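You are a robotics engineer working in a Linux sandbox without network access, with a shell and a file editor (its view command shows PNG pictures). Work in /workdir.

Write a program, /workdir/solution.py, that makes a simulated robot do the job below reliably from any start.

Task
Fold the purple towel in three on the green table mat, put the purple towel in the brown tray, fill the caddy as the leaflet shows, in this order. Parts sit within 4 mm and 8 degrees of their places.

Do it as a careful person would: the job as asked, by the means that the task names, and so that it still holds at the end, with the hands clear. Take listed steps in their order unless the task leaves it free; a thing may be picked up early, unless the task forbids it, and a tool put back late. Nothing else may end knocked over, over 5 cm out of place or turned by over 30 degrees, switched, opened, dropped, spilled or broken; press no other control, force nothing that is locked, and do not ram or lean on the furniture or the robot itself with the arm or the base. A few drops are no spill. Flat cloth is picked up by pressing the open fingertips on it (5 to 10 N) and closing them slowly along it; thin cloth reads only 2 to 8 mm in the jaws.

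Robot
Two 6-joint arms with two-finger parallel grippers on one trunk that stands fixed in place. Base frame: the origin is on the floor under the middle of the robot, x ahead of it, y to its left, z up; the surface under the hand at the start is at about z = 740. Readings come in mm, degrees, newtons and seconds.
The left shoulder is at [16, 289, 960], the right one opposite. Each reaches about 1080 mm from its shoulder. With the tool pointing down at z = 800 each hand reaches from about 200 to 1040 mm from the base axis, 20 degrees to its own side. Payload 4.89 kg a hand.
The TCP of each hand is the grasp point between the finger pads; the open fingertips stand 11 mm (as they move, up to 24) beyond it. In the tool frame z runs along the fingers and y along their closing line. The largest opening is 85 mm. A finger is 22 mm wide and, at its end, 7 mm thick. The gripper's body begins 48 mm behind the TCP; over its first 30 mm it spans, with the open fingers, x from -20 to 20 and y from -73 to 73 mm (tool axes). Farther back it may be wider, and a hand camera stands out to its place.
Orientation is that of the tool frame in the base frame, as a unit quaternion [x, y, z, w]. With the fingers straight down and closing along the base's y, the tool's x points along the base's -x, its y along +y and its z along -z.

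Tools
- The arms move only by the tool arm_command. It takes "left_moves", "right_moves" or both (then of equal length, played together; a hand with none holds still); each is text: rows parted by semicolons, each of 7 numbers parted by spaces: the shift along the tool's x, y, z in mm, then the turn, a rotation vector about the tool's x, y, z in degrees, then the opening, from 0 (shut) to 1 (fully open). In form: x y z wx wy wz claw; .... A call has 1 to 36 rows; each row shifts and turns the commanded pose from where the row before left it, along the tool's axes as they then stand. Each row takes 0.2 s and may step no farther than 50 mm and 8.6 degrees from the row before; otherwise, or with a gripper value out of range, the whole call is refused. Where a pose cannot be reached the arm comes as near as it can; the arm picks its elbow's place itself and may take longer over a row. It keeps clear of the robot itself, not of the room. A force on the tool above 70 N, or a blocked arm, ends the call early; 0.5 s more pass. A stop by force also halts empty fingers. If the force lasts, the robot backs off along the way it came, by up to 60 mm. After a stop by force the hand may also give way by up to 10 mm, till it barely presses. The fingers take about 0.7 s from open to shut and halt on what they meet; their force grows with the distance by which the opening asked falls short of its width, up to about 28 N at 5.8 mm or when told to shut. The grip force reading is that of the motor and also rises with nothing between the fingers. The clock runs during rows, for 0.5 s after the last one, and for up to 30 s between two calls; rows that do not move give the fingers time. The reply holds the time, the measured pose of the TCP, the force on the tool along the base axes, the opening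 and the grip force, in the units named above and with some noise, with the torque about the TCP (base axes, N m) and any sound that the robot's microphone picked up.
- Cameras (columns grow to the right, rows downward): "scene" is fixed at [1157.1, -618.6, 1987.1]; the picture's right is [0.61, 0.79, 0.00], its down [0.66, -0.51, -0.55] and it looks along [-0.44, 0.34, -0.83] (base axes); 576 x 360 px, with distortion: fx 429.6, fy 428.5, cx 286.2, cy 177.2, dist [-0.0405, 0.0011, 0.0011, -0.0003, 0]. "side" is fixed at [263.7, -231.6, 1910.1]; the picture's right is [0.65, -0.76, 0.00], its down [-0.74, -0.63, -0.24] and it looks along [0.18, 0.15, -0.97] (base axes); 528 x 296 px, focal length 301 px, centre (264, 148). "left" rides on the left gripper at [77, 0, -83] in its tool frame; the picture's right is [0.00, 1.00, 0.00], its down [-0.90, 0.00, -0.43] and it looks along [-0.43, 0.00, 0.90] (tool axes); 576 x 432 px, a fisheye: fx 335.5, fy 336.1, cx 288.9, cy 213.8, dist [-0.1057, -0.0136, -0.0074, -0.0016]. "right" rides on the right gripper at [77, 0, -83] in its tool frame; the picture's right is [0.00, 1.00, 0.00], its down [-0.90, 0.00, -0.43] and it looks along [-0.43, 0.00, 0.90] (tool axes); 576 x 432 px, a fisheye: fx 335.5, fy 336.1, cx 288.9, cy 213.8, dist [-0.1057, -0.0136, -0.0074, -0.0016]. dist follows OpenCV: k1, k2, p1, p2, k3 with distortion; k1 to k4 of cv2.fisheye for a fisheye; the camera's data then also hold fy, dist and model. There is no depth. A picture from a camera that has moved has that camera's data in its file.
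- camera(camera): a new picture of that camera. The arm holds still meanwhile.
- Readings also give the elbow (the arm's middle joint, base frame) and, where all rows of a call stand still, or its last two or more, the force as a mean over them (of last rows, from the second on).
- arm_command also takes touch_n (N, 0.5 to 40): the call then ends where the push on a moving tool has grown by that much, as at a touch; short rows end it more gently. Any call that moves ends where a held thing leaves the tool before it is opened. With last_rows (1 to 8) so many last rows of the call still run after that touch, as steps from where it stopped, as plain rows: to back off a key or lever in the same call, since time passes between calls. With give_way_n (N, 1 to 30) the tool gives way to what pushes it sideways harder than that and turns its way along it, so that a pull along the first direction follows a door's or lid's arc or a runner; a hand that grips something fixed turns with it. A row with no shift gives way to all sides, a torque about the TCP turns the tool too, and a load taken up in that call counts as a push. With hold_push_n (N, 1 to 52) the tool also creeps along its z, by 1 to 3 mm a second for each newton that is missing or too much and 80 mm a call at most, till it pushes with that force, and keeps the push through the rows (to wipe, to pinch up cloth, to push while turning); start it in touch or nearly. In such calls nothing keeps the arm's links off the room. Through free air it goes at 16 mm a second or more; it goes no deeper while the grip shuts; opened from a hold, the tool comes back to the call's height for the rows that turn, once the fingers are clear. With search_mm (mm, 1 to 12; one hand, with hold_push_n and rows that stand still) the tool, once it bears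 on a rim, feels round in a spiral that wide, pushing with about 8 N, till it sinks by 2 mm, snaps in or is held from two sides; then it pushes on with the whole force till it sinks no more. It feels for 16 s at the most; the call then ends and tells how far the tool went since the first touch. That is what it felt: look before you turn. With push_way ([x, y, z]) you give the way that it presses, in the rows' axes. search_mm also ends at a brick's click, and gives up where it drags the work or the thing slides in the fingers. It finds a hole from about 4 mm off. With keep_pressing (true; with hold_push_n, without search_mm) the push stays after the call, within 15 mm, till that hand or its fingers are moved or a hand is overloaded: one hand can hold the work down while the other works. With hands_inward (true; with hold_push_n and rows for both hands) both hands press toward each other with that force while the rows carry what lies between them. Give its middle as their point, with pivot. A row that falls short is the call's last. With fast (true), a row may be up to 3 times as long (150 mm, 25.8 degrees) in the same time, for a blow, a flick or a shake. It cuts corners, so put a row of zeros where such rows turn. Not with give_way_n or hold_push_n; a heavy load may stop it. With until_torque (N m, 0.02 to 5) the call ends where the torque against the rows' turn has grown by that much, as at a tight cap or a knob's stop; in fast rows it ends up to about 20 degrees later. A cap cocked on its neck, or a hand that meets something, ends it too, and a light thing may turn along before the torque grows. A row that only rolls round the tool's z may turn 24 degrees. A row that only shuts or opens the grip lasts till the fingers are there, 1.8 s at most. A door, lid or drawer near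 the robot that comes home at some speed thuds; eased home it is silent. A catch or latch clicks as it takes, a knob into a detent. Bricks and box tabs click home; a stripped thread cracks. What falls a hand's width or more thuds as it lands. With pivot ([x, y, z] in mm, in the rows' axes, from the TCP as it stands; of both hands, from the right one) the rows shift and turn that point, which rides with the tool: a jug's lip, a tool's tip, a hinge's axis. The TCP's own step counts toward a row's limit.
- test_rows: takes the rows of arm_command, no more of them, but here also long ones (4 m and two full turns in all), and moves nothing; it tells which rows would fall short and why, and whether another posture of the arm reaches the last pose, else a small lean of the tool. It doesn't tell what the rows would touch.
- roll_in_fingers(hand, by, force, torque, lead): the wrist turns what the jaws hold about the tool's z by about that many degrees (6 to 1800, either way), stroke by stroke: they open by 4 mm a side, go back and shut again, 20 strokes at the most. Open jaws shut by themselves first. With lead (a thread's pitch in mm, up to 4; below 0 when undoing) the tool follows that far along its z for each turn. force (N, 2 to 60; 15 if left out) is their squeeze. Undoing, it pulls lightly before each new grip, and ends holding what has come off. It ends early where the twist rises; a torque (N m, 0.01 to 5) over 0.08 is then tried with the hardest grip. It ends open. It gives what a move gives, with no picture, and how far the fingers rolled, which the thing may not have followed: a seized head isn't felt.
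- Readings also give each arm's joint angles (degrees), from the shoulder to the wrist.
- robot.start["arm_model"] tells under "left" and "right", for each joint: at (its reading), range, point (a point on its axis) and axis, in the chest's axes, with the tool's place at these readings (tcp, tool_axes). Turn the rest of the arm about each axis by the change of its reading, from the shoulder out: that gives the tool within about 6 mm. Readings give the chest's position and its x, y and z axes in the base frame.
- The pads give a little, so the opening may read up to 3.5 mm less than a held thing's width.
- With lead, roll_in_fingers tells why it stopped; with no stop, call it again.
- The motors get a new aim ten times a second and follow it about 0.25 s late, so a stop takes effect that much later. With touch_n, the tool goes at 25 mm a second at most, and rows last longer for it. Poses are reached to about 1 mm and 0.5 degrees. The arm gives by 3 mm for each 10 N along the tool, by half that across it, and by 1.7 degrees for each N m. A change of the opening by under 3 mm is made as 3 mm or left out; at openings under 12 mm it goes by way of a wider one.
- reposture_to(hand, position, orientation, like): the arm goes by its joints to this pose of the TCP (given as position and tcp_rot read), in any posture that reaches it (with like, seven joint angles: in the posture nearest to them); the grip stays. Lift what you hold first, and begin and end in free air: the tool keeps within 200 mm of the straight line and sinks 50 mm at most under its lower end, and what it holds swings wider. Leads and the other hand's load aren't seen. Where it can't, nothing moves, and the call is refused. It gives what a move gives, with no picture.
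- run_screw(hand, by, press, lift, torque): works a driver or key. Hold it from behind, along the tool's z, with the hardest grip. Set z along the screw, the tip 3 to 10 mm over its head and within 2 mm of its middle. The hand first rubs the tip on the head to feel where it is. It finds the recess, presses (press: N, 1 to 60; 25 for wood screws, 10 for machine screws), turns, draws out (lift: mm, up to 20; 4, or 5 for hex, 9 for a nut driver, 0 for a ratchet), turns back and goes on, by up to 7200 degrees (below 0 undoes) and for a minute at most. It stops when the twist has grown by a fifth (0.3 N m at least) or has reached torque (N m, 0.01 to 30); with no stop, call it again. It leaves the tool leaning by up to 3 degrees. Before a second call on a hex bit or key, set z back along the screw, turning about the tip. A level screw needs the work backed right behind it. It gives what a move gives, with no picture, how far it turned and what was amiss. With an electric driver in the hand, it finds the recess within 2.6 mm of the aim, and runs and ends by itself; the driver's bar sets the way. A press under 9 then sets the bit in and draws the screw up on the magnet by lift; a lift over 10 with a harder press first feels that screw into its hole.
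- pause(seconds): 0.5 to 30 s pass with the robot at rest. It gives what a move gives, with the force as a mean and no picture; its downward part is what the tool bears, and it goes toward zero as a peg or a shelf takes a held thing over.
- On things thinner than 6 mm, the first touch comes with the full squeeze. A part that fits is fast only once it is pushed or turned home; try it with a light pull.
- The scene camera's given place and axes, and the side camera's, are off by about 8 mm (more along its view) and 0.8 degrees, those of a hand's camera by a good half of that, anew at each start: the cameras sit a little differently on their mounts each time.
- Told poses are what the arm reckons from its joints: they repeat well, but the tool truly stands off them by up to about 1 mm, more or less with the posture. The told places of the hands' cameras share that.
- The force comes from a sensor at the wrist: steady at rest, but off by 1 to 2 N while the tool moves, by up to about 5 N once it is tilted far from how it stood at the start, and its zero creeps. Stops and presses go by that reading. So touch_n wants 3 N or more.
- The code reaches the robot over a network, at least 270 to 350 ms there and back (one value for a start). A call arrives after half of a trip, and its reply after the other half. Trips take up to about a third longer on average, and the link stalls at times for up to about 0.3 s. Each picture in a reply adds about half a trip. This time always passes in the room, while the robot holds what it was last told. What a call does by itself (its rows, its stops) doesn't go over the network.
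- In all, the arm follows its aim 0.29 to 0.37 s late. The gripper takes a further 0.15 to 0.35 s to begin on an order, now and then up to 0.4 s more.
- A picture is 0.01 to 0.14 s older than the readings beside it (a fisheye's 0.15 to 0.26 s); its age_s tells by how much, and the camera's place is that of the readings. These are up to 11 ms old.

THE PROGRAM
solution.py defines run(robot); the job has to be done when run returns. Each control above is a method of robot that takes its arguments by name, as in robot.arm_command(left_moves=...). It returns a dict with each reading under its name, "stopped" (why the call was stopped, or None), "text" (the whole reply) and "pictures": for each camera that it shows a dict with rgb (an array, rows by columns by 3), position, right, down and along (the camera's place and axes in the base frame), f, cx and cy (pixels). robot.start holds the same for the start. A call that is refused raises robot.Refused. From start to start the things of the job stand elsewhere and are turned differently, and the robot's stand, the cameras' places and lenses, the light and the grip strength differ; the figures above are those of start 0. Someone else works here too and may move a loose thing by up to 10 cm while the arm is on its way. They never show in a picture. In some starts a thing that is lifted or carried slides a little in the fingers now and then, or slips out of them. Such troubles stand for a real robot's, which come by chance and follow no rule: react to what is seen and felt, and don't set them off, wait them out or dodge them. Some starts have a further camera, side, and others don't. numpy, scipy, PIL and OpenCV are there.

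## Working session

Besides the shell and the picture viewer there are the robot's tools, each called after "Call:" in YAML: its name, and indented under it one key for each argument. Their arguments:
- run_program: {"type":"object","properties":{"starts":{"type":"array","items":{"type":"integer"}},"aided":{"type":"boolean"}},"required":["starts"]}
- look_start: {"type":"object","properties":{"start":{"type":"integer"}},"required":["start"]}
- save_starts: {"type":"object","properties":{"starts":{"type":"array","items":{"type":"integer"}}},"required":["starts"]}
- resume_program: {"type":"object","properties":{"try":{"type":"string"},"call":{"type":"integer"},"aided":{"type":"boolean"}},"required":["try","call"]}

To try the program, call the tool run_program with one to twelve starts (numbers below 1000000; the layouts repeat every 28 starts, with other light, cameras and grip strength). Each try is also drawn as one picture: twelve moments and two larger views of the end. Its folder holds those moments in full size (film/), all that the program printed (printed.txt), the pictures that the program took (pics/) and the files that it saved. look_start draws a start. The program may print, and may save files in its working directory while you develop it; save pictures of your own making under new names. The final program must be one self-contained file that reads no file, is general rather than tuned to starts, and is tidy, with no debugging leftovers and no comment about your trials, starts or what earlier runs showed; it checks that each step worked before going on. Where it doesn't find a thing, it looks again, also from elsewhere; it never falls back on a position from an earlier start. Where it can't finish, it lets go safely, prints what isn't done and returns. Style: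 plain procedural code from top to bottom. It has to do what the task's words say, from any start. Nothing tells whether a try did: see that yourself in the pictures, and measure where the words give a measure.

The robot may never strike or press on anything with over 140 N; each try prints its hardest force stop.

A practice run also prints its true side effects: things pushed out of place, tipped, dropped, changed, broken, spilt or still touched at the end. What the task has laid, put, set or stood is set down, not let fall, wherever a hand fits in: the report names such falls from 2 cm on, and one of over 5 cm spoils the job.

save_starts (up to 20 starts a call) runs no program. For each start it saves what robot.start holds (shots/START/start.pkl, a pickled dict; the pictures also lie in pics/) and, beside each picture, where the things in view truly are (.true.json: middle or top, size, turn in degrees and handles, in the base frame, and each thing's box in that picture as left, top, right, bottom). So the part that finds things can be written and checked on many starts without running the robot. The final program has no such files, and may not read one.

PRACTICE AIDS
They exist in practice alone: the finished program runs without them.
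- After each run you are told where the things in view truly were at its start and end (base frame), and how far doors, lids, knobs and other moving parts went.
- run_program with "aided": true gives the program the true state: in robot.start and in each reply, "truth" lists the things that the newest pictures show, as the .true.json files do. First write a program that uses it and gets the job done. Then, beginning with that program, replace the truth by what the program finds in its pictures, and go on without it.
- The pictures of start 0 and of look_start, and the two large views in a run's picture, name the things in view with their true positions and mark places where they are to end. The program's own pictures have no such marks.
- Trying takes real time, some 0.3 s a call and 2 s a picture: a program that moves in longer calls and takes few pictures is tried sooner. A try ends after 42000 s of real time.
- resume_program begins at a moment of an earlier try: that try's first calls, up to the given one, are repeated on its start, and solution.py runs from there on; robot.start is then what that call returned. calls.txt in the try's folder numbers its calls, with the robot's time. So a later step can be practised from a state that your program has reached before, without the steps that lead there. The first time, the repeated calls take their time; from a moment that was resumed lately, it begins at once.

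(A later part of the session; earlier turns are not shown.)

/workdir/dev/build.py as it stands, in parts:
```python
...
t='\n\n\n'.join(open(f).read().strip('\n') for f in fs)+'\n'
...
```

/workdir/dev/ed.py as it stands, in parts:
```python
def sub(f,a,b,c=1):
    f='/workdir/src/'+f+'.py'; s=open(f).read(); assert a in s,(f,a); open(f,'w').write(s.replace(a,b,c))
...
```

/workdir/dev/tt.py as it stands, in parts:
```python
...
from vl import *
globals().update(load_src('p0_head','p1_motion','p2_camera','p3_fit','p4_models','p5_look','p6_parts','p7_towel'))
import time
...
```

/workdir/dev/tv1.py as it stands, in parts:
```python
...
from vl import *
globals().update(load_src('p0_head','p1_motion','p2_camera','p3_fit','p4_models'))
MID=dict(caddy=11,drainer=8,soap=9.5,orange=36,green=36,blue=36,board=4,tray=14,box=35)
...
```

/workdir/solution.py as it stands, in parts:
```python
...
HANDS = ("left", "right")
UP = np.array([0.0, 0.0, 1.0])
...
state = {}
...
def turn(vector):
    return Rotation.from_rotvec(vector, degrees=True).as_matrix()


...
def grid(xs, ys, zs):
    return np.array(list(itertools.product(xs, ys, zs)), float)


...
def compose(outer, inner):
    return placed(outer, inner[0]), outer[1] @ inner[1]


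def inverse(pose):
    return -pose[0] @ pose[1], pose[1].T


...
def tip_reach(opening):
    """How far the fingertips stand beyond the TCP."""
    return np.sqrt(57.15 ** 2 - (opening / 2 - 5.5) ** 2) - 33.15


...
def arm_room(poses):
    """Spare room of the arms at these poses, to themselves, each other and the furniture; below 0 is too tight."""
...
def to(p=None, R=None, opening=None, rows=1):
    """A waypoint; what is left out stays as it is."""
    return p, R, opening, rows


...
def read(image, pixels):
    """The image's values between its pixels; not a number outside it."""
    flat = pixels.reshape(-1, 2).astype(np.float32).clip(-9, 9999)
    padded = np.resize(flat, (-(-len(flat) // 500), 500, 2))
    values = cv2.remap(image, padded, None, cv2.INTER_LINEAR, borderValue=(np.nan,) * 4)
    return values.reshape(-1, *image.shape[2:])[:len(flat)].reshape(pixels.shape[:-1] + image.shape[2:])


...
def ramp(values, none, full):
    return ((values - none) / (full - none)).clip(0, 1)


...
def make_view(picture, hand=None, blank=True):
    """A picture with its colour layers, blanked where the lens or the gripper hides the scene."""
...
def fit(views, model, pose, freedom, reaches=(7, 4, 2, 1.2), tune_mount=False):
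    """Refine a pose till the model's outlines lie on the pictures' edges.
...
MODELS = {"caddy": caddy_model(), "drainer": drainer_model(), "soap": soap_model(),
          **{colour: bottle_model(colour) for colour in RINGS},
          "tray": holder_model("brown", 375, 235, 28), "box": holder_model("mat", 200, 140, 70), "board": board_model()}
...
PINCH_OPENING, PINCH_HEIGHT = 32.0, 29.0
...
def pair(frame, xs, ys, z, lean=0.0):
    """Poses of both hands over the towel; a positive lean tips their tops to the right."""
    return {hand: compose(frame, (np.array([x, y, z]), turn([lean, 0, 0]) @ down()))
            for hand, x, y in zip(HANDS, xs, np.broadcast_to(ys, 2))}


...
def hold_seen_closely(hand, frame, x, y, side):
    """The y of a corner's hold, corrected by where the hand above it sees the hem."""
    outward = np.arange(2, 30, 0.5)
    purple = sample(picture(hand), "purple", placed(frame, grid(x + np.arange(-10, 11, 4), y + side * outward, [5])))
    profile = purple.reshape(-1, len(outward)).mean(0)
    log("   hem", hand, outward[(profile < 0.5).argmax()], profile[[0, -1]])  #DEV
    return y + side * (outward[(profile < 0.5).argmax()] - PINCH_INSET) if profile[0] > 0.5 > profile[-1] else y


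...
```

```bash
cd /workdir && cat src/p3_fit.py src/p4_models.py src/p5_look.py
```

```text
# ---------------------------------------------------------------- fitting a thing's outlines to pictures

def outline(view, pose, corners, solid):
    """Visible points along the outline of a convex piece, and the outward directions in the picture."""
    pixels = project(view, placed(pose, corners))
    hull = cv2.convexHull(pixels.astype(np.float32), returnPoints=False)[:, 0]
    loop = np.r_[hull, hull[0]]
    run = np.r_[0, np.cumsum(np.linalg.norm(np.diff(corners[loop], axis=0), axis=1))]
    steps = np.arange(1.2, run[-1] - 1, 2.5) + np.array([[0], [-1], [1]])
    points, behind, ahead = np.stack([np.interp(steps, run, axis) for axis in corners[loop].T], -1)
    along = unit(project(view, placed(pose, ahead)) - project(view, placed(pose, behind)))
    nearer = points + 3 * unit(placed(inverse(pose), camera_pose(view)[0]) - points)
    visible = (nearer @ solid[:, :3].T + solid[:, 3]).max(1) > -0.45
    return points[visible], (along[:, ::-1] * (1, -1))[visible]


def find_edges(view, pose, model, reach):
    """For each outline point, the fitting edge in the picture within reach (mm), and how clear it is."""
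    found = []
    span = reach * view["f"] / np.linalg.norm(pose[0] - view["position"])
    offsets = np.arange(-int(2 * span) - 8, int(2 * span) + 9) / 2
    for corners, layer, contrast in model["pieces"]:
        points, outward = outline(view, pose, corners, model["solid"])
        pixels = project(view, placed(pose, points))
        lines = pixels[:, None] + offsets[:, None] * outward[:, None]
        rgb, cue = read(view["rgb"], lines), read(view[layer], lines)
        slope = np.linalg.norm(rgb[:, 7:-3] - rgb[:, 3:-7], axis=-1)
        sharp = slope / (rgb[:, 10:] + rgb[:, :-10] + 40).mean(-1)
        fits = ramp((cue[:, :-10] - cue[:, 10:]) / contrast, 0, 1) if contrast else 0.7
        before, here, after = slope[:, :-2], slope[:, 1:-1], slope[:, 2:]
        clarity = np.nan_to_num((fits * sharp / (sharp + 0.06))[:, 1:-1]) * (here >= before) * (here > after)
        best = np.arange(len(points)), (clarity * np.exp(-0.5 * (offsets[6:-6] / (span + 1)) ** 2)).argmax(1)
        shift = offsets[6:-6] + np.nan_to_num(0.25 * (after - before) / (2 * here - before - after).clip(1e-3))
        found.append(np.c_[points, pixels + shift[best][:, None] * outward, outward, clarity[best],
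                           np.isfinite(here[:, here.shape[1] // 2])])
    return np.vstack(found)


def fit(views, model, pose, freedom, reaches=(7, 4, 2, 1.2), tune_mount=False):
    """Refine a pose till the model's outlines lie on the pictures' edges.

    freedom is a 6 x n matrix of the shifts and turns to be expected. With tune_mount the camera's mount is
    corrected too, so that the views agree. Returns the pose and the share of the outline that was found.
    """
    hand, count = views[0]["hand"], freedom.shape[1]
    values = np.zeros(count + 6 * tune_mount)
    first_mount = state["mount"][hand]

    def apply(values):
        if tune_mount:
            state["mount"][hand] = first_mount + values[count:] * (0.1, 0.1, 0.1, 0.15, 0.15, 0.15)
        change = freedom @ values[:count]
        return pose[0] + change[:3], turn(change[3:]) @ pose[1]

    def misses(values):
        moved = apply(values)
        return np.concatenate([((project(view, placed(moved, e[:, :3])) - e[:, 3:5]) * e[:, 5:7]).sum(1)
                               for view, e in zip(views, edges)])

    for reach in reaches:
        edges = [find_edges(view, apply(values), model, reach) for view in views]
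        clarity, seen = np.vstack(edges)[:, 7:].T
        miss = misses(values)
        slopes = np.array([misses(values + 0.01 * step) - miss for step in np.eye(len(values))]).T / 0.01
        change = np.zeros(len(values))
        for scale in np.geomspace(2 * reach, 0.4 + 0.15 * reach, 8):
            weighted = slopes.T * clarity ** 2 / (1 + ((miss + slopes @ change) / scale) ** 2) ** 1.5
            change = -np.linalg.solve(weighted @ slopes + np.eye(len(values)), weighted @ miss + values)
        values = values + change
    found = (abs(misses(values)) < 1.3) & (clarity > 0.25)
    return apply(values), found.sum() / max(seen.sum(), 0.25 * len(seen))
# ---------------------------------------------------------------- what the things look like
# A model has its origin under its middle. Its pieces are convex outlines, each with the layer that is higher
# inside than outside. A pattern is a resting pose with probes: a layer, the contrast expected between two
# sets of points, and those sets.

LEVEL_POSE = (np.zeros(3), np.eye(3))


def rounded(length, breadth, radius, z):
    arc = circle(radius, z, 16) @ turn(11.25 * UP)
    return arc + np.sign(arc) * (length / 2 - radius, breadth / 2 - radius, 0)


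def faces(length, breadth, *heights):
    return grid(*(np.linspace(-size / 2, size / 2, int(size / 6) + 2) for size in (length, breadth)), heights)


def side_probes(layer, contrast, length, breadth, z, inset, outset):
    along, probes = np.linspace(-0.38, 0.38, 7), []
    for sign in (1, -1):
        probes += [(layer, contrast, *(grid([sign * (length / 2 + d)], along * breadth, [z]) for d in (-inset, outset))),
                   (layer, contrast, *(grid(along * length, [sign * (breadth / 2 + d)], [z]) for d in (-inset, outset)))]
    return probes


def make_model(body, pieces, patterns, yaws, proof, round_body=False):
    solid = ConvexHull(np.vstack([piece[0] for piece in pieces])).equations if round_body else np.eye(1, 4, 3)
    return {"body": body, "pieces": pieces, "patterns": patterns, "yaws": yaws, "solid": solid, "proof": proof}


def bottle_model(colour):
    def tube(*rims):
        return np.vstack([circle(*rim) for rim in rims])

    pieces = [(tube((11.6, 0), (13, 1), (13, 25.5)), TINTS[colour], 0.16),
              (tube((13, 44), (13, 54), (9, 59.5)), TINTS[colour], 0.16), (tube((9, 59.5), (9, 71.5)), "level", 0)]
    standing = [(colour, 0.5, circle(10, z, 8), circle(22, z, 8)) for z in (14, 54)]
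    standing.append((colour, 0.4, circle(12, 54, 8), circle(3, 71, 4)))
    lying = [(colour, 0.6, grid(band, [-6, 6], [15]), grid(beside, aside, [15])) for band, beside, aside in
             (([-30, -18], [-30, -18], [-19, 19]), ([16], [16], [-19, 19]), ([-18, 16], [0], [-6, 6]),
              ([16], [32], [0]), ([-30], [-44], [0]))]
    body = tube(*[(13, z, 12) for z in range(0, 57, 7)], (9, 64, 12), (9, 72, 12))
    return make_model(body, pieces, [(LEVEL_POSE, standing), ((np.array([-36, 0, 13.0]), turn([0, 90, 0])), lying)],
                      range(0, 360, 15), 0.55, round_body=True)


def caddy_model():
    rings = [(RINGS[colour], TINTS[colour]) for colour in RINGS]
    pieces = [(circle(19) + ring, tint, 0.12) for ring, tint in rings]
    pieces.append((grid([-43, 43], [-53, 3], [13]), "level", 0))
    probes = [(tint, 0.16, circle(17, 0, 12) + ring, circle(22.5, 0, 12) + ring) for ring, tint in rings]
    body = np.vstack([faces(140, 116, 13), faces(140, 48, 22) + (0, 34, 0)])
    return make_model(body, pieces, [(LEVEL_POSE, probes)], range(0, 360, 4), 0.5)


def drainer_model():
    gaps = np.arange(-2, 3) * 14.4
    pieces = [(grid([x - 2.2, x + 2.2], [-26, 26], [16]), "level", -0.25) for x in gaps]
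    pieces.append((grid([-41, 41], [-26, 26], [16]), "level", 0))
    probes = [("level", 0.45, grid([x + side * 7.2], [-21, -8, 8, 21], [16]), grid([x], [-21, -8, 8, 21], [16]))
              for x in gaps for side in (1, -1)]
    return make_model(faces(82, 52, 0, 16), pieces, [(LEVEL_POSE, probes)], range(0, 180, 6), 0.6)


def soap_model():
    shell = np.vstack([rounded(56 - 2 * inset, 36 - 2 * inset, 5 - inset, z)
                       for inset, rise in ((4.5, 0), (1.5, 1.5), (0, 5)) for z in (rise, 19 - rise)])
    probes = side_probes("pink", 0.6, 56, 36, 13, 4, 6)
    return make_model(faces(56, 36, 0, 19), [(shell, "pink", 0.3)], [(LEVEL_POSE, probes)], range(0, 180, 10), 0.55)


def holder_model(colour, length, breadth, height):
    shell = np.vstack([rounded(length, breadth, 16, height), rounded(length - 8, breadth - 8, 16, 0)])
    probes = side_probes(colour, 0.6, length, breadth, height / 2, 8, height / 2)
    return make_model(faces(length, breadth, height), [(shell, colour, 0.3)], [(LEVEL_POSE, probes)],
                      range(0, 180, 3), 0.4)


def board_model():
    probes = side_probes("yellowish", -0.16, 299, 169, 8, 6, 4)
    return make_model(faces(310, 180, 8), [(rounded(299, 169, 1, 8), "yellowish", -0.1)], [(LEVEL_POSE, probes)],
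                      range(0, 180, 2), 0.4)


RECESS, SOCKET_DEPTH = np.array([0.0, -25.0, 8.5]), 13.0
RINGS = {"blue": np.array([45.0, 34, 22]), "green": np.array([0.0, 34, 22]), "orange": np.array([-45.0, 34, 22])}
TINTS = {"blue": "bluish", "green": "greenish", "orange": "yellowish"}
MODELS = {"caddy": caddy_model(), "drainer": drainer_model(), "soap": soap_model(),
          **{colour: bottle_model(colour) for colour in RINGS},
          "tray": holder_model("brown", 375, 235, 28), "box": holder_model("mat", 200, 140, 70), "board": board_model()}


# ---------------------------------------------------------------- finding things in pictures

def match(views, probes, yaws, centre, reach):
    """The few places and yaws within reach of a centre where the probes fit the views best."""
    cell = 2.0
    margin = int(max(np.linalg.norm(points[:, :2], axis=1).max() for probe in probes for points in probe[2:]) / cell) + 2
    xs, ys = (np.arange(-int(r / cell) - margin, int(r / cell) + margin + 1) * cell for r in reach)
    plane = centre + np.dstack([*np.meshgrid(xs, ys, indexing="ij"), np.zeros((len(xs), len(ys)))])
    nx, ny = len(xs) - 2 * margin, len(ys) - 2 * margin
    scores = np.zeros((len(yaws), nx, ny), np.float32)
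    for view in views:
        wanted = {(probe[0], points[0, 2]) for probe in probes for points in probe[2:]}
        maps = {(layer, z): sample(view, layer, plane + z * UP) for layer, z in wanted}
        for score, yaw in zip(scores, yaws):
            R, product = turn(yaw * UP), 1
            for layer, contrast, *sets in probes:
                high, low = (sum(maps[layer, points[0, 2]][i:i + nx, j:j + ny]
                                 for i, j, _ in (points @ R.T / cell + margin).round().astype(int)) / len(points)
                             for points in sets)
                product = product * cv2.patchNaNs((high - low) / contrast, 0.16).clip(0.08, 1.3)
            fitness = product ** (1 / len(probes))
            score += 0.3 * fitness + 0.7 * cv2.dilate(fitness, np.ones((3, 3)))
    best, places = scores.max(0), []
    for _ in range(4):
        i, j = np.unravel_index(best.argmax(), best.shape)
        if best[i, j] > max(0.2 * len(views), 0.6 * scores.max()):
            pose = plane[i + margin, j + margin], turn(yaws[scores[:, i, j].argmax()] * UP)
            places.append((pose, best[i, j] / scores.max()))
        best[max(i - 4, 0):i + 5, max(j - 4, 0):j + 5] = 0
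    return places


def detect(views, name, centre, reach, guess=None):
    """The pose of a thing that lies within reach of a centre, or None."""
    model, loose = MODELS[name], name in PARTS + ("caddy",)
    tilt = 1 if name == "soap" else 6  # the soap's rounded outline tells little of its tilt
    freedom = np.diag([6, 6, 5, tilt, tilt, 8] if loose else [9, 9, 0.1, 0.1, 0.1, 3])
    starts = [(compose(place, rest), score) for rest, probes in model["patterns"]
              for place, score in match(views, probes, model["yaws"], at_height(centre, TABLE + 6 * loose), reach)]
    fits = [(*fit(views, model, pose, freedom, (14, 7, 4, 2, 1.2)[loose:]), score)
            for pose, score in starts + [(guess, 0.95)] * bool(guess)]
    log("   detect", name, [(round(float(f[1]), 2), round(float(f[2]), 2)) for f in fits])  #DEV
    state["last"] = fits  #DEV
    pose, share, _ = max(fits, key=lambda result: result[1] + 0.3 * result[2], default=(None, 0, 0))
    if pose:
        pose = pose[0] + max(0, TABLE - placed(pose, model["body"])[:, 2].min()) * UP, pose[1]
    log_found(name, pose if share > model["proof"] else None)  #DEV
    return pose if share > model["proof"] else None


def calibrate(hand, picture):
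    """Correct the told place of a hand's camera by where it sees its own open fingertips."""
    view, (p, R), half = make_view(picture, hand, blank=False), measured(hand), width(hand) / 2
    profile = [(11, -2), (11, 9.4), (10, 10.4), (-10, 10.4), (-11, 9.4), (-11, -15)]
    pads = [np.array([(x, side * y, z) for x, z in profile for y in (half, half + 6.5)]) for side in (1, -1)]
    model = {"pieces": [(pad, "level", -0.4) for pad in pads], "solid": np.array([[-0.5, 0, 0.86, 6.6]])}
    points, outward = map(np.vstack, zip(*(outline(view, (p, R), pad, model["solid"]) for pad in pads)))
    axes = camera_pose(view)[1]
    shifts = grid(range(-12, 13), range(-12, 13), range(-20, 21, 2)) @ axes.T
    pixels = project(view, placed((p, R), points) + shifts[:, None])
    contrast = read(view["level"], pixels + 3 * outward) - read(view["level"], pixels - 3 * outward)
    shift = shifts[contrast.clip(-0.5, 0.8).mean(1).argmax()]
    (seen, _), share = fit([view], model, (p + shift, R), np.eye(6, 3) * 3, (1.5, 0.8, 0.5))
    if share > state["mount proof"][hand]:
        state["mount proof"][hand] = share
        state["mount"][hand] = state["mount"][hand] + np.r_[(p - seen) @ axes, 0, 0, 0]
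    log("calibrate", hand, share, state["mount"][hand])  #DEV
# ---------------------------------------------------------------- looking

def picture(hand):
    reply = state["robot"].camera(camera=hand)
    if width(hand) > 84 and state["mount proof"][hand] < 0.79:
        calibrate(hand, reply["pictures"][hand])
    log_view(reply)  #DEV
    return make_view(reply["pictures"][hand], hand)


def look(hand, target, distance, yaw, tilt):
    """Picture a target from about this distance, yaw and tilt. Returns a list of that view, or an empty one."""
    changes = sorted(itertools.product(range(-90, 91, 15), range(-40, 41, 10)), key=lambda c: abs(c[0]) + 2 * abs(c[1]))
    for yaw_change, tilt_change in changes:
        R = down(yaw + yaw_change, tilt + tilt_change)
        sight = R @ unit(np.array([-0.22, 0, 1]))
        p = target - distance * sight - R @ (77, 0, -83)
        goal = {hand: (p + sight * max(0, CLEAR - p[2]) / sight[2], R, 85.0)}
        if -46 < tilt + tilt_change < 36 and arm_room({**state["aim"], **goal}) > 5 and plan_travel(goal, CLEAR):
            travel(goal)
            return [picture(hand)]
    return []


def middle(name):
    return placed(state["things"][name], MODELS[name]["body"].mean(0))


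def note(name, pose):
    """Remember where a thing was found, if it was."""
    if pose:
        state["things"][name] = pose
    return bool(pose)


def track(views, name, reach=130):
    """Find a thing again, about where it was last seen."""
    return bool(views) and note(name, detect(views, name, middle(name), (reach, reach), state["things"][name]))


def overview(centre):
    make_way("left")
    return [view for shift, yaw, tilt in (((0, 20, 0), -90, -12), ((-50, 0, 0), 0, -20), ((0, -20, 0), 80, -8))
            for view in look("left", centre + shift, 400, yaw, tilt)]


def search(name, centre):
    """Look for a thing about a place, then farther and farther from it, with either hand."""
    for shift in ((0, 0, 0), (-60, -250, 0), (-60, 200, 0), (0, -500, 0), (0, 450, 0)):
        target = at_height(centre, TABLE) + shift
        hand = min(HANDS, key=lambda h: abs(target[1] + 100 - state["base"][h][1]))
        make_way(hand)
        views = []
        for yaw in (-70, 70, 0):
            views += look(hand, target, 400, yaw, -28)
            if len(views) > (name in PARTS) and note(name, detect(views, name, target, (300, 260))):
                return
    require(False, f"the {TITLES.get(name, name)} was not found")


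def caddy_views():
    make_way("left")
    yaws = sorted((-80, 40), key=lambda yaw: abs(yaw - heading(-aim("left")[1][:, 0])))
    return [view for yaw in yaws for view in look("left", middle("caddy"), 240, yaw, 5)]


def survey(centre):
    """Find the caddy, true up the left camera on its rings, and find the parts and what stands near them."""
    views = overview(centre)
    if not any(note("caddy", detect([view], "caddy", centre, (300, 260))) for view in views):
        search("caddy", centre)
    close = caddy_views()
    state["mount proof"]["left"] = 1.0
    note("caddy", fit(close + views, MODELS["caddy"], state["things"]["caddy"], np.eye(6) * 8, tune_mount=True)[0])
    log("mount", state["mount"]["left"].round(2).tolist()); log_found("caddy", state["things"]["caddy"])  #DEV
    for name in PARTS + ("board",):
        note(name, detect(views, name, centre, (300, 260)))
    if "board" not in state["things"]:
        search("board", centre)
    beyond = at_height(middle("board"), TABLE) + (60, 190, 0)
    views = look("left", beyond, 400, -90, -12)
    note("box", views and detect(views, "box", beyond, (220, 90)))
    for name in PARTS:
        if name not in state["things"]:
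            note(name, views and detect(views, name, beyond, (300, 160)))
```

```bash
cd /workdir && cat src/p6_parts.py
```

```text
# ---------------------------------------------------------------- room round the gripper

def bodies(*left_out):
    return np.vstack([placed(pose, MODELS[name]["body"]) for name, pose in state["things"].items()
                      if name not in left_out])


def hand_gap(pose, opening, points):
    """The least distance from the gripper to any of these points."""
    boxes = gripper_boxes(opening)
    near = placed(inverse(pose), points[np.linalg.norm(points - pose[0], axis=1) < 190])
    outside = np.maximum(boxes[:, :1] - near, near - boxes[:, 1:])
    return (np.linalg.norm(outside.clip(0), axis=2) + outside.max(2).clip(None, 0)).min(initial=99)


def gripper_points(pose, opening):
    return placed(pose, np.vstack([grid(*(np.linspace(low, high, int((high - low) / 10) + 2) for low, high in box.T))
                                   for box in gripper_boxes(opening)]))


def height_above_table(pose, opening):
    return pose[0][2] + (gripper_boxes(opening) * pose[1][2]).min(1).sum(1).min() - TABLE


def backed(pose, distance):
    return pose[0] - distance * pose[1][:, 2], pose[1]


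def hover(pose):
    """The pose from which the hand comes straight in."""
    return backed(pose, max(70, (CLEAR - pose[0][2]) / -pose[1][2, 2]))


def cheapest(options, hands, name, passed=()):
    """Of options (cost, tool pose, width, opening, ...) the best one with room for arm and gripper, and its hand."""
    everything, loose = bodies(name), bodies(name, "board", *passed)
    best, least = (None, None), np.inf
    for option in sorted(options, key=lambda option: option[0]):
        cost, pose, closed, opening = option[:4]
        if cost >= least:
            break
        for hand in hands:
            room = min(arm_room({hand: station, other(hand): rest_pose(other(hand))})
                       for station in (pose, hover(pose), (at_height(pose[0], CLEAR), pose[1])))
            if room < 0 or height_above_table(pose, closed) < 1 or hand_gap(pose, closed, everything) < 0.5:
                continue
            gap = min(hand_gap(backed(pose, distance), opening, loose) for distance in (0, 35, 70))
            total = cost + 60 * (hand != hands[0]) + 3 * max(0, 14 - gap) + 0.1 * max(0, 20 - room) ** 2
            if gap > 2 and total < least:
                best, least = (hand, option), total
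    return best


# ---------------------------------------------------------------- picking up

def stands(pose):
    return pose[1][2, 2] > 0.7


def grasps(name, pose=None):
    """Ways to take a part as it lies, or in another pose: (cost, tool pose, width between the pads, opening)."""
    pose = pose or state["things"][name]
    across, axis = pose[1][:, 1], pose[1][:, 2]
    leans = {0: 0, 12: 15, -12: 15, 25: 40, -25: 40}
    if name not in RINGS:
        sides = [(across, 52)] if name == "drainer" else [(across, 36), (pose[1][:, 0], 56)]
        holds = [(placed(pose, (9 if name == "drainer" else 6) * UP), axis, sign * y, closed, leans)
                 for y, closed in sides for sign in (1, -1)]
    elif stands(pose):
        holds = [(placed(pose, 30 * UP), axis, turn(yaw * axis) @ across, 26, leans) for yaw in range(0, 360, 15)]
    else:
        y = unit(np.cross(UP, axis))
        up = np.cross(axis, y)
        leans = {50: 0, 42: 10, 25: 160, 0: 150, -25: 160}
        holds = [(placed(pose, 32 * UP) - depth * up, up, sign * y, 26,
                  {sign * lean: cost + 5 * (8 - depth) for lean, cost in leans.items()})
                 for sign in (1, -1) for depth in (8, 4)]
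    options = []
    for tips, up, y, closed, leans in holds:
        for (lean, cost), roll in itertools.product(leans.items(), (0,) if name in RINGS else (0, 7, -7)):
            z = turn(lean * y) @ -up
            R = np.c_[np.cross(y, z), y, z] @ turn([roll, 0, 0])
            p = tips + 11 * abs(np.sin(np.radians(lean))) * up - tip_reach(closed) * R[:, 2]
            cost += 0.08 * abs(heading(-R[:, 0]) + 20) + 0.3 * closed + 6 * abs(roll)
            cost += 80 * sum(angle_between(y, tried) < 25 for place, tried in state["failed"][name]
                             if np.linalg.norm(place - pose[0]) < 10)
            options += [(cost + extra, (p, R), closed, closed + spare) for spare, extra in ((22, 0), (10, 15), (4, 90))]
    return options


def reach_in(name, hand, pose, opening):
    """Come along the fingers to a grasp, if the part still lies there. True if they got round it untouched."""
    part = state["things"][name]
    depth = tip_reach(opening) - placed(inverse(pose), placed(part, MODELS[name]["body"]))[:, 2].min()
    if travel({hand: (*hover(pose), opening)}) or move({hand: [to(*backed(pose, depth + 22))]}, 16):
        return False
    settle([hand])
    seen, share = fit([picture(hand)], MODELS[name], part, np.eye(6, 2) * 2, (5, 2.5, 1.2))
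    log("   last look", share, seen[0] - part[0])  #DEV
    if share < 0.3 or np.linalg.norm(seen[0] - part[0]) > 4:
        return False
    touched = move({hand: [to(*backed(pose, 8)), to(*pose, rows=4)]}, 5, touch_n=5)
    return not touched or (pose[0] - measured(hand)[0]) @ pose[1][:, 2] < 3


def withdraw(hand, opening):
    """Open the fingers that far and draw them straight out."""
    pose = aim(hand)[:2]
    move({hand: [to(opening=opening), to(rows=2), to(*backed(pose, 12), rows=3), to(*hover(pose))]}, 25)


def squared_grip(name, grip):
    """A part's pose in the tool frame once the pads have centred and squared it."""
    p, R = grip
    centre = MODELS[name]["body"].mean(0)
    if name in RINGS:
        R = turn(swing(R[:, 2], unit(R[:, 2] * (1, 0, 1)))) @ R
    else:
        side = R[:, abs(R[1]).argmax()]
        R = turn(swing(side, np.array([0, np.sign(side[1]), 0]))) @ R
    return placed(grip, centre) * (1, 0, 1) - R @ centre, R


def pick(name):
    """Take a part. Returns the hand, the part's pose in its tool frame and its width there; or None."""
    hand, option = cheapest(grasps(name), HANDS, name)
    if not hand:
        return None
    log("PICK", name, hand, option[0], option[1][1][:, 2], heading(-option[1][1][:, 0]), option[2:])  #DEV
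    make_way(hand)
    yaw = heading(np.cross(option[1][1][:, 1], UP))
    views = look(hand, middle(name), 200, yaw, -30) + look(hand, middle(name), 190, yaw, 8)
    expected = middle(name)
    if not track(views, name):
        search(name, expected)
        return None
    hand, option = cheapest(grasps(name), [hand], name)
    if not hand or np.linalg.norm(middle(name) - expected) > 25:
        return None
    _, pose, closed, opening = option
    around = reach_in(name, hand, pose, opening)
    if around:
        move({hand: [to(opening=closed + 4, rows=2), to(opening=closed - 9, rows=4), to(rows=3)]})
    if not around or not closed - 5 < width(hand) < closed + 2:
        log("GRASP FAILED", around, width(hand))  #DEV
        state["failed"][name].append((state["things"][name][0], pose[1][:, 1]))
        withdraw(hand, opening)
        return None
    state["held"][hand] = name
    return hand, squared_grip(name, compose(inverse(measured(hand)), state["things"][name])), closed


# ---------------------------------------------------------------- putting down

def homes(name):
    """The poses that the leaflet gives a part, with their costs."""
    caddy = state["things"]["caddy"]
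    if name in RINGS:
        return [(0, compose(caddy, (RINGS[name] - SOCKET_DEPTH * UP, turn(yaw * UP)))) for yaw in range(0, 360, 15)]
    return [(0, compose(caddy, (RECESS + 16 * (name == "soap") * UP, turn(yaw * UP)))) for yaw in (0, 180)]


def in_the_way(points):
    return state["lanes"].query(points)[0].min() < 10


def free_spots(name, rest=LEVEL_POSE):
    """Poses with room to park a part, on the board or on the table beside it, with their costs; the best first."""
    board, body = state["things"]["board"], placed(rest, MODELS[name]["body"])
    neighbours, radius = cKDTree(bodies(name, "board")[:, :2]), np.linalg.norm(body[:, :2], axis=1).max()
    envelope = np.vstack([circle(radius + 4, z) for z in (0, body[:, 2].max())])
    spots = []
    for spot in grid(range(-130, 131, 13), range(-156, 157, 13), [0]):
        inside = min(155 - abs(spot[0]), 90 - abs(spot[1]))
        p = placed(board, spot + 8 * UP * (inside > 0))
        room = neighbours.query(p[:2])[0] - radius
        flat = inside > 6 + 0.7 * radius or inside < -8 - radius
        if flat and room > 14 and not in_the_way(p + envelope):
            if min(arm_room({"left": (p + 45 * UP, down(yaw))}) for yaw in (-90, 0)) > 10:
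                off_board = (inside < 0) * (12 if p[1] > board[0][1] else 60)
                spots.append((max(0, 45 - room) + 0.03 * np.linalg.norm(p - middle(name)) + off_board, p))
    return [(cost, compose((p, turn(yaw * UP)), rest)) for cost, p in sorted(spots, key=lambda spot: spot[0])[:40]
            for yaw in range(0, 360, 30)]


def handier_spots(name):
    """Poses to lay a lying bottle in, from which it can be taken aslant and stood up."""
    R, lying = state["things"][name][1], MODELS[name]["patterns"][-1][0]
    R = turn(-heading(R[:, 2]) * UP) @ R
    spots = free_spots(name, (lying[0], turn(swing(R[:, 2], lying[1][:, 2])) @ R))
    handy = ((cost, pose) for cost, pose in spots
             if cheapest([option for option in grasps(name, pose) if option[0] < 100], ["left"], name)[0])
    return list(itertools.islice(handy, 30))


def parking_place(name, hold):
    return (choose_place(name, *hold, free_spots(name)) or choose_place(name, *hold, handier_spots(name))
            or state["things"][name])


def choose_place(name, hand, grip, closed, targets, passed=()):
    """The best of these poses for a held part, and the opening to let it go with."""
    options = []
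    for cost, target in targets:
        pose = compose(target, inverse(grip))
        lean = angle_between(pose[1][:, 2], -UP)
        cost += 0.2 * lean + 0.05 * np.linalg.norm(turn_vector(aim(hand)[1].T @ pose[1]))
        if lean < 53:
            options.append((cost, pose, closed, closed + 10, target))
    option = cheapest(options, [hand], name, passed)[1]
    return option and option[4]


def carry(name, hand, grip, goal):
    """Bring a held part to a pose, no higher than it takes to pass over the others. True if it's still held."""
    goals, others, held = {hand: (*goal, aim(hand)[2])}, bodies(name), placed(grip, MODELS[name]["body"])
    tree, squeezed = cKDTree(others), width(hand)
    for floor in np.arange(aim(hand)[0][2] + 25, CLEAR + 60, 10):
        routes = plan_travel(goals, floor)
        if routes and all(tree.query(placed(pose, held))[0].min() > 16 and hand_gap(pose, squeezed, others) > 10
                          and placed(pose, held)[:, 2].min() > TABLE + 22 for pose in routes[hand][1:]):
            break
    return not travel(goals, floor) and width(hand) > squeezed - 3


def without_parts(view):
    """A view with the parts blanked out."""
    hidden = np.any([silhouette(view, placed(pose, MODELS[name]["body"]))
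                     for name, pose in state["things"].items() if name in PARTS], axis=0)
    return dict(view, rgb=np.where(hidden[..., None], np.float32(np.nan), view["rgb"]))


def caddy_stayed(views):
    """Whether the caddy still stands about where it stood; if so, its place is brought up to date."""
    found, share = fit([without_parts(view) for view in views], MODELS["caddy"], state["things"]["caddy"],
                       np.diag([2, 2, 0.01, 0.01, 0.01, 1]), (6, 4, 2, 1))
    log("   caddy again", share, found[0] - state["things"]["caddy"][0]); log_found("caddy", found)  #DEV
    return share > 0.4 and note("caddy", found)


def seen_in_hand(view, name, tool, grip):
    """The pose of a held part, which may have slid down or turned between the pads."""
    (p, R), (x, y, z), pads = compose(tool, grip), tool[1].T, backed(tool, -12)[0]
    lever = np.radians(np.cross(y, p - pads))
    freedom = np.c_[np.r_[x, 0, 0, 0], np.r_[0.3 * y, 0, 0, 0], np.r_[2 * z, 0, 0, 0], np.r_[2 * lever, 2 * y]]
    fits = [fit([view], MODELS[name], compose((pads - slid * UP, turn(angle * y)), (p - pads, R)), freedom, (5, 3, 1.5, 0.8))
            for slid, angle in ((0, 0), (6, 0), (12, 0), (0, 15), (0, -15))]
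    seen, share = max(fits, key=lambda result: result[1] + 0.15 * (result is fits[0]))
    log("   in hand", share, (seen[0] - p) @ tool[1], turn_vector(seen[1] @ R.T) @ tool[1]); log_found(name, (p, R), "felt"); log_found(name, seen, "seen")  #DEV
    return seen if share > 0.45 and np.linalg.norm(seen[0] - p) > 1.2 else (p, R)


def recheck(name, hand, grip, target, at_home):
    """Look at the part in the fingers and at the caddy under it. Returns grip and target, or None if amiss."""
    settle([hand])
    view, tool, caddy = picture(hand), measured(hand), state["things"]["caddy"]
    note(name, seen_in_hand(view, name, tool, grip))
    if at_home and not caddy_stayed([view]):
        return None
    return compose(inverse(tool), state["things"][name]), compose(state["things"]["caddy"], compose(inverse(caddy), target))


def set_down(name, hand, grip, closed, target, at_home):
    """Lower the held part till it bears on its place, feeling for the seat if it lands on a rim, and let go."""
    pose = compose(target, inverse(grip))
    normal = state["things"]["caddy"][1][:, 2] if at_home else UP
    rim = at_home * (SOCKET_DEPTH if name in RINGS else 4.5 * (name == "drainer"))
    move({hand: [to(pose[0] + (rim + 7) * normal, pose[1], rows=2), to(rows=2)]}, 14)
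    touched = move({hand: [to(pose[0] - (3 if at_home else 9) * normal)]}, 2, touch_n=4)
    high = (measured(hand)[0] - pose[0]) @ normal
    log("   set down", bool(touched), high)  #DEV
    if touched and rim and high > 0.6 * rim:
        move({hand: [to(rows=3)]}, hold_push_n=6, search_mm=4, push_way=list(-normal @ pose[1]))
        log("   searched", (measured(hand)[0] - pose[0]))  #DEV
    state["things"][name] = compose(measured(hand), grip)
    move({hand: [to(measured(hand)[0] + 0.2 * normal)]})
    withdraw(hand, closed + (3.5 if at_home and name == "drainer" else 10))
    state["held"][hand] = None


def shift_part(name, to_home):
    """One attempt to bring a part home or to a free spot. True if it was set down in the caddy.

    A lying bottle is first stood on a free spot.
    """
    hold = pick(name)
    if not hold:
        return False
    hand, grip, closed = hold
    target = to_home and stands(state["things"][name]) and choose_place(name, *hold, homes(name), ("caddy", "drainer"))
    for at_home in (True, False)[not target:]:
        target = target if at_home else parking_place(name, hold)
        pose = compose(target, inverse(grip))
        log("PLACE", name, at_home, target[0], pose[1][:, 2], heading(-pose[1][:, 0]))  #DEV
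        if not carry(name, hand, grip, (pose[0] + 28 * UP, pose[1])):
            break
        checked = recheck(name, hand, grip, target, at_home)
        if checked:
            set_down(name, hand, checked[0], closed, checked[1], at_home)
            return at_home
    log("CARRY FAILED")  #DEV
    state["things"][name] = compose(measured(hand), grip)
    let_go(hand)
    return False


def let_go(hand):
    """Set down whatever the hand holds, open it and raise it."""
    if state["held"][hand] and width(hand) > aim(hand)[2] + 2:
        move({hand: [to(at_height(aim(hand)[0], TABLE + 20))]}, 4, touch_n=5)
    withdraw(hand, min(85, width(hand) + 16))
    state["held"][hand] = None


def first_to_move(name):
    """A part itself if it can be taken as it lies, or else the nearest loose neighbour that can."""
    distances = {part: np.linalg.norm(middle(part) - middle(name)) for part in PARTS
                 if part in state["things"] and (part == name or part not in state["home"])}
    near = sorted((part for part in distances if distances[part] < 130), key=distances.get)
    part = next((part for part in near if cheapest(grasps(part), HANDS, part)[0]), None)
    require(part, f"no hand gets round the {TITLES.get(name, name)}")
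    return part


def clear(lanes):
    """Park the parts that lie at these points, the tall ones first."""
    state["lanes"] = cKDTree(lanes)
    for _ in range(12):
        names = [name for name in reversed(PARTS) if name in state["things"]
                 and in_the_way(placed(state["things"][name], MODELS[name]["body"]))]
        log("CLEAR", names)  #DEV
        if not names:
            return
        shift_part(first_to_move(max(names, key=lambda name: middle(name)[2])), False)
    require(False, "the parts that are in the way could not be put aside")


# ---------------------------------------------------------------- filling the caddy

def is_home(views, name):
    """Whether these views show a part where the leaflet has it."""
    model, home = MODELS[name], homes(name)[0][1]
    above_rim = dict(model, pieces=model["pieces"][name in RINGS:])
    freedom = np.diag([3, 3, 3, 0.5, 0.5, 0.1] if name in RINGS else [3, 3, 3, 1.5, 1.5, 5])
    seen, share = fit(views, above_rim, home, freedom, (5, 3, 1.5))
    p, R = compose(inverse(home), seen)
    log("   home?", name, share, p, turn_vector(R)); log_found(name, seen, "seated")  #DEV
    sits = share > 0.5 and np.hypot(p[0], p[1]) < 3.2 and abs(p[2]) < 3.5 and np.linalg.norm(turn_vector(R)) < 5
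    return sits and note(name, seen)


def see_caddy():
    """Look at the caddy from two sides, wherever it stands by now. Returns the views."""
    views = caddy_views()
    if views and caddy_stayed(views):
        return views
    if not track(views, "caddy"):
        search("caddy", middle("caddy"))
    views = caddy_views()
    track(views, "caddy", 20)
    return views


def fill_caddy():
    """Put in one part after the other, and after each see which of them sit in their places."""
    see_caddy()
    clear(gripper_points(compose(state["things"]["caddy"], (RECESS + 30 * UP, down())), 62))
    for _ in range(18):
        name = next(name for name in PARTS if name not in state["home"])
        if name not in state["things"]:
            search(name, middle("board"))
        part = first_to_move(name)
        if shift_part(part, part == name):
            views = see_caddy()
            state["home"] = {part for part in state["home"] | {name} if is_home(views, part)}
            if "soap" in state["home"] or name == "soap":
                state["home"].add("drainer")  # hidden under the soap
            if len(state["home"]) == len(PARTS):
                return
    require(False, f"the {TITLES.get(name, name)} does not sit in its place")
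```

```bash
cd /workdir && cat src/dev.py dev/build.py dev/ed.py; ls runs | tail -30
```

```text
def log(*a):
    with np.printoptions(precision=1, suppress=True, linewidth=250):
        with open('log.txt', 'a') as f: print(*[round(float(v), 2) if isinstance(v, (float, np.floating)) else v for v in a], file=f)
def log_move(pieces, options, why):
    r = state['reply']
    extra = [l[:150] for l in r['text'].split('\n') if not l.startswith(('left_', 'right_', 'chest', 'time', 'left joints', 'right joints', 'stopped', 'stops so', 'hardest'))]
    log('   t=%.1f' % r['time_s'], *[x for h in pieces for x in (h[0], measured(h)[0], 'e', measured(h)[0] - aim(h)[0], 'F', np.array(r[h + '_wrist_force']), 'w', r[h + '_width'])], options or '', (why or '')[:90], extra or '')
def dev_start(robot):
    s = robot.start
    if 'left_position' not in s or 'arm_model' not in s:
        s = {**s, **robot.pause(seconds=0.5), 'pictures': s['pictures'], 'arm_model': {'left': {'point': [[60, 420, 0]]}, 'right': {'point': [[60, -420, 0]]}}}
    return s
TRUTH = {}
SHOTS = []
def log_view(reply, view=None, tag=''):
    import pickle
    for t in reply.get('truth', []): TRUTH[t['name']] = t
    SHOTS.append(1)
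    pic = dict(next(iter(reply['pictures'].values())))
    pic['png'] = cv2.imencode('.png', pic.pop('rgb')[..., ::-1])[1]
    h = next(iter(reply['pictures']))
    pickle.dump(dict(pic=pic, cam=h, truth=dict(TRUTH), tag=tag, opening=width(h) if h in HANDS else 0, tool=measured(h) if h in HANDS else None, mount=state['mount'].get(h), things=dict(state['things'])), open('v%03d.pkl' % len(SHOTS), 'wb'))
    log('   view', len(SHOTS), h, tag)
NAMES = dict(caddy='white soap caddy', drainer='slatted drainer', soap='pink soap', orange='small orange bottle', green='small green bottle', blue='small blue bottle', board='caddy board', tray='brown tray', box='green linen box')
MID = dict(caddy=11, drainer=8, soap=9.5, orange=36, green=36, blue=36, board=4, tray=14, box=35)
def log_found(name, pose, tag='found'):
    t = TRUTH.get(NAMES[name])
    if pose is None: return log('   NOT FOUND', name, t and t['centre'])
    c = placed(pose, MID[name] * UP); tilt = angle_between(pose[1][:, 2], UP)
    log('   ' + tag, name, c, 'tilt', tilt, 'yaw', heading(pose[1][:, 0]), *(['ERR', c - t['centre'], 'dtilt', tilt - t['tilt'], 'dyaw', 0 if name in RINGS else (heading(pose[1][:, 0]) - t['yaw'] + 45) % 90 - 45] if t else []))
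def final_report():
    if NAMES['caddy'] in TRUTH:
        c = TRUTH[NAMES['caddy']]
        for n in PARTS:
            t = TRUTH[NAMES[n]]; log('FINAL', n, (np.array(t['centre']) - c['centre']) @ turn(c['yaw'] * UP), 'tilt', t['tilt'], c['tilt'], 'yaw', (t['yaw'] - c['yaw'] + 90) % 180 - 90)
def log_towel(seen=True):
    t = TRUTH.get('purple towel')
    if seen:
        f, size = towel_frame(); log('TOWEL seen', f[0][:2], 'yaw', heading(f[1][:, 0]), size, 'fill', len(cloth()) * 4 / size.prod())
    if t: log('TOWEL true', np.array(t['own_corners']).astype(int).tolist(), 'hull', np.array(t['corners'])[:, :2].astype(int).tolist(), t['top_z'], t['lies_open'])
def swing_over(ways, step): return move(ways, step)
def truth_survey(centre):
    for t in state['robot'].start['truth']: TRUTH.setdefault(t['name'], t)
    for n, N in NAMES.items():
        if N in TRUTH and n != 'tray':
            t = TRUTH[N]; state['things'][n] = (np.array(t['centre']) - MID[n] * UP, turn((t['yaw'] + 90 * (n in ('board', 'box'))) * UP))
def dev_rng():
    return state.setdefault('rng', np.random.default_rng(int(state['robot'].start['pictures']['scene']['position'][0] * 1000) % 100000))
# build.py [final | extra dev file]
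import sys,glob,re
final=sys.argv[1:]==['final']
fs=sorted(glob.glob('/workdir/src/p*.py'))
if not final: fs=fs[:1]+['/workdir/src/dev.py']+fs[1:]+['/workdir/dev/%s.py'%a for a in sys.argv[1:]]
t='\n\n\n'.join(open(f).read().strip('\n') for f in fs)+'\n'
if final: t=''.join(l for l in t.splitlines(True) if '#DEV' not in l)
compile(t,'s','exec'); open('/workdir/solution.py','w').write(t); print(len(t.splitlines()),'lines')
def sub(f,a,b,c=1):
    f='/workdir/src/'+f+'.py'; s=open(f).read(); assert a in s,(f,a); open(f,'w').write(s.replace(a,b,c))
def cut(f,a,b,new):
    f='/workdir/src/'+f+'.py'; s=open(f).read(); i=s.index(a); j=s.index(b,i) if b else len(s); open(f,'w').write(s[:i]+new+s[j:])
043_start16
044_start21
045_start9
046_start16
047_start21
048_start9
049_start21
050_start16
051_start18
052_start21
053_start16
054_start18
055_start27
056_start27
057_start27
058_start16
058_start17
058_start27
059_start1
059_start17
059_start19
059_start23
059_start26
059_start27
059_start5
059_start7
060_start17
060_start2
060_start26
060_start7
```

```bash
cd /workdir && python3 - <<'E'
import sys; sys.path.insert(0,'dev')
from ed import *
sub('p7_towel',"outward = np.arange(2, 30, 0.5)","outward = np.arange(-2, 38, 0.5)")
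E
python3 dev/build.py final; awk 'length>120{print FILENAME":"FNR": "$0}' solution.py; python3 -m pyflakes solution.py 2>&1 | head; python3 - <<'E'
import ast,re
s=open('/workdir/solution.py').read(); t=ast.parse(s)
for n in t.body:
    names=[]
    if isinstance(n,ast.FunctionDef): names=[n.name]
    elif isinstance(n,ast.Assign):
        names=[x.id for tg in n.targets for x in ast.walk(tg) if isinstance(x,ast.Name)]
    for m in names:
        if len(re.findall(r'\b'+m+r'\b',s))<2: print('unused',m)
for n in ast.walk(t):
    if isinstance(n,ast.FunctionDef):
        st={x.id for x in ast.walk(n) if isinstance(x,ast.Name) and isinstance(x.ctx,ast.Store)}|{a.arg for a in n.args.args}
        ld={x.id for x in ast.walk(n) if isinstance(x,ast.Name) and isinstance(x.ctx,ast.Load)}
        if st-ld-{'_'}: print(n.name,st-ld-{'_'})
E
grep -n 'state\["[a-z ]*"\]' -o solution.py | cut -d: -f2 | sort | uniq -c
```

```text
1521 lines
solution.py:389:             "mat": ramp(magenta, -0.1, -0.18) * ramp(magenta, -0.55, -0.4) * ramp(red, 0.06, 0.0) * ramp(level, 5.57, 5.54),
solution.py:501:         probes += [(layer, contrast, *(grid([sign * (length / 2 + d)], along * breadth, [z]) for d in (-inset, outset))),
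solution.py:502:                    (layer, contrast, *(grid(along * length, [sign * (breadth / 2 + d)], [z]) for d in (-inset, outset)))]
solution.py:578:     margin = int(max(np.linalg.norm(points[:, :2], axis=1).max() for probe in probes for points in probe[2:]) / cell) + 2
solution.py:964:     fits = [fit([view], MODELS[name], compose((pads - slid * UP, turn(angle * y)), (p - pads, R)), freedom, (5, 3, 1.5, 0.8))
solution.py:977:     return compose(inverse(tool), state["things"][name]), compose(state["things"]["caddy"], compose(inverse(caddy), target))
solution.py:1291:     lean = side * next((a for a in (30, 25, 20, 15) if arm_room(pair(frame, xs, landing - 20 * side, 40, side * a)) > 0), 10)
solution.py:1294:                 PINCH_HEIGHT + 10 * s + 0.7 * abs(radius.mean()) * np.sin(np.pi * s), lean * s) for s in np.arange(1, 16) / 15]
solution.py:1381:     views = [make_view(picture, name if name in HANDS else None) for name, picture in state["reply"]["pictures"].items()]
solution.py:1450:     spreading = [to(p + (tip_reach(gathered) - tip_reach(w)) * R[:, 2], opening=w) for w in np.linspace(gathered, 85, 12)]
python3.13: No module named pyflakes
match {'score'}
squared_grip {'p'}
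      7 state["aim"]
      7 state["base"]
      2 state["failed"]
     10 state["held"]
      7 state["home"]
      2 state["lanes"]
      3 state["mat"]
      5 state["mount proof"]
      6 state["mount"]
      6 state["reply"]
      3 state["robot"]
      5 state["table end"]
     31 state["things"]
      4 state["towel"]
```

```bash
cd /workdir && cp -r src /tmp/src_bak_061 && python3 - <<'E'
import sys; sys.path.insert(0,'dev')
from ed import *
sub('p2_camera','''            "mat": ramp(magenta, -0.1, -0.18) * ramp(magenta, -0.55, -0.4) * ramp(red, 0.06, 0.0) * ramp(level, 5.57, 5.54),''',
'''            "mat": (ramp(magenta, -0.1, -0.18) * ramp(magenta, -0.55, -0.4) * ramp(red, 0.06, 0.0)
                    * ramp(level, 5.57, 5.54)),''')
sub('p4_models','''    along, probes = np.linspace(-0.38, 0.38, 7), []
    for sign in (1, -1):
        probes += [(layer, contrast, *(grid([sign * (length / 2 + d)], along * breadth, [z]) for d in (-inset, outset))),
                   (layer, contrast, *(grid(along * length, [sign * (breadth / 2 + d)], [z]) for d in (-inset, outset)))]
''','''    shares, offsets, probes = np.linspace(-0.38, 0.38, 7), (-inset, outset), []
    for sign in (1, -1):
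        probes += [(layer, contrast, *(grid([sign * (length / 2 + d)], shares * breadth, [z]) for d in offsets)),
                   (layer, contrast, *(grid(shares * length, [sign * (breadth / 2 + d)], [z]) for d in offsets))]
''')
sub('p4_models','''    cell = 2.0
    margin = int(max(np.linalg.norm(points[:, :2], axis=1).max() for probe in probes for points in probe[2:]) / cell) + 2
''','''    cell = 2.0
    radius = max(np.linalg.norm(points[:, :2], axis=1).max() for probe in probes for points in probe[2:])
    margin = int(radius / cell) + 2
''')
sub('p6_parts','''    fits = [fit([view], MODELS[name], compose((pads - slid * UP, turn(angle * y)), (p - pads, R)), freedom, (5, 3, 1.5, 0.8))
            for slid, angle in ((0, 0), (6, 0), (12, 0), (0, 15), (0, -15))]
''','''    guesses = [compose((pads - slid * UP, turn(angle * y)), (p - pads, R))
               for slid, angle in ((0, 0), (6, 0), (12, 0), (0, 15), (0, -15))]
    fits = [fit([view], MODELS[name], guess, freedom, (5, 3, 1.5, 0.8)) for guess in guesses]
''')
sub('p6_parts','''    return compose(inverse(tool), state["things"][name]), compose(state["things"]["caddy"], compose(inverse(caddy), target))
''','''    target = compose(state["things"]["caddy"], compose(inverse(caddy), target))
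    return compose(inverse(tool), state["things"][name]), target
''')
sub('p6_parts','''    p, R = grip
    centre = MODELS[name]["body"].mean(0)
''','''    R, centre = grip[1], MODELS[name]["body"].mean(0)
''')
sub('p7_towel','''    lean = side * next((a for a in (30, 25, 20, 15) if arm_room(pair(frame, xs, landing - 20 * side, 40, side * a)) > 0), 10)
    radius = (landing - ys) / 2
    arc = [pair(frame, xs, ys + radius * (1 - np.cos(np.pi * s)),
                PINCH_HEIGHT + 10 * s + 0.7 * abs(radius.mean()) * np.sin(np.pi * s), lean * s) for s in np.arange(1, 16) / 15]
''','''    leans = (side * angle for angle in (30, 25, 20, 15))
    lean = next((lean for lean in leans if arm_room(pair(frame, xs, landing - 20 * side, 40, lean)) > 0), side * 10)
    radius = (landing - ys) / 2
    rise = 0.7 * abs(radius.mean())
    arc = [pair(frame, xs, ys + radius * (1 - np.cos(np.pi * s)), PINCH_HEIGHT + 10 * s + rise * np.sin(np.pi * s),
                lean * s) for s in np.arange(1, 16) / 15]
''')
sub('p7_towel','''    views = [make_view(picture, name if name in HANDS else None) for name, picture in state["reply"]["pictures"].items()]
''','''    views = [make_view(shot, name if name in HANDS else None) for name, shot in state["reply"]["pictures"].items()]
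''')
sub('p7_towel','''    spreading = [to(p + (tip_reach(gathered) - tip_reach(w)) * R[:, 2], opening=w) for w in np.linspace(gathered, 85, 12)]
''','''    spreading = [to(p + (tip_reach(gathered) - tip_reach(opening)) * R[:, 2], opening=opening)
                 for opening in np.linspace(gathered, 85, 12)]
''')
E
python3 dev/build.py final; awk 'length>120{print FILENAME":"FNR": "$0}' solution.py; grep -n "log\b\|log_\|TRUTH\|DEV" solution.py | grep -v "np.log\|logs"; python3 -c "
for s in (1000,1001,1002): print(s, s%28)"
```

```text
1527 lines
1000 20
1001 21
1002 22
```

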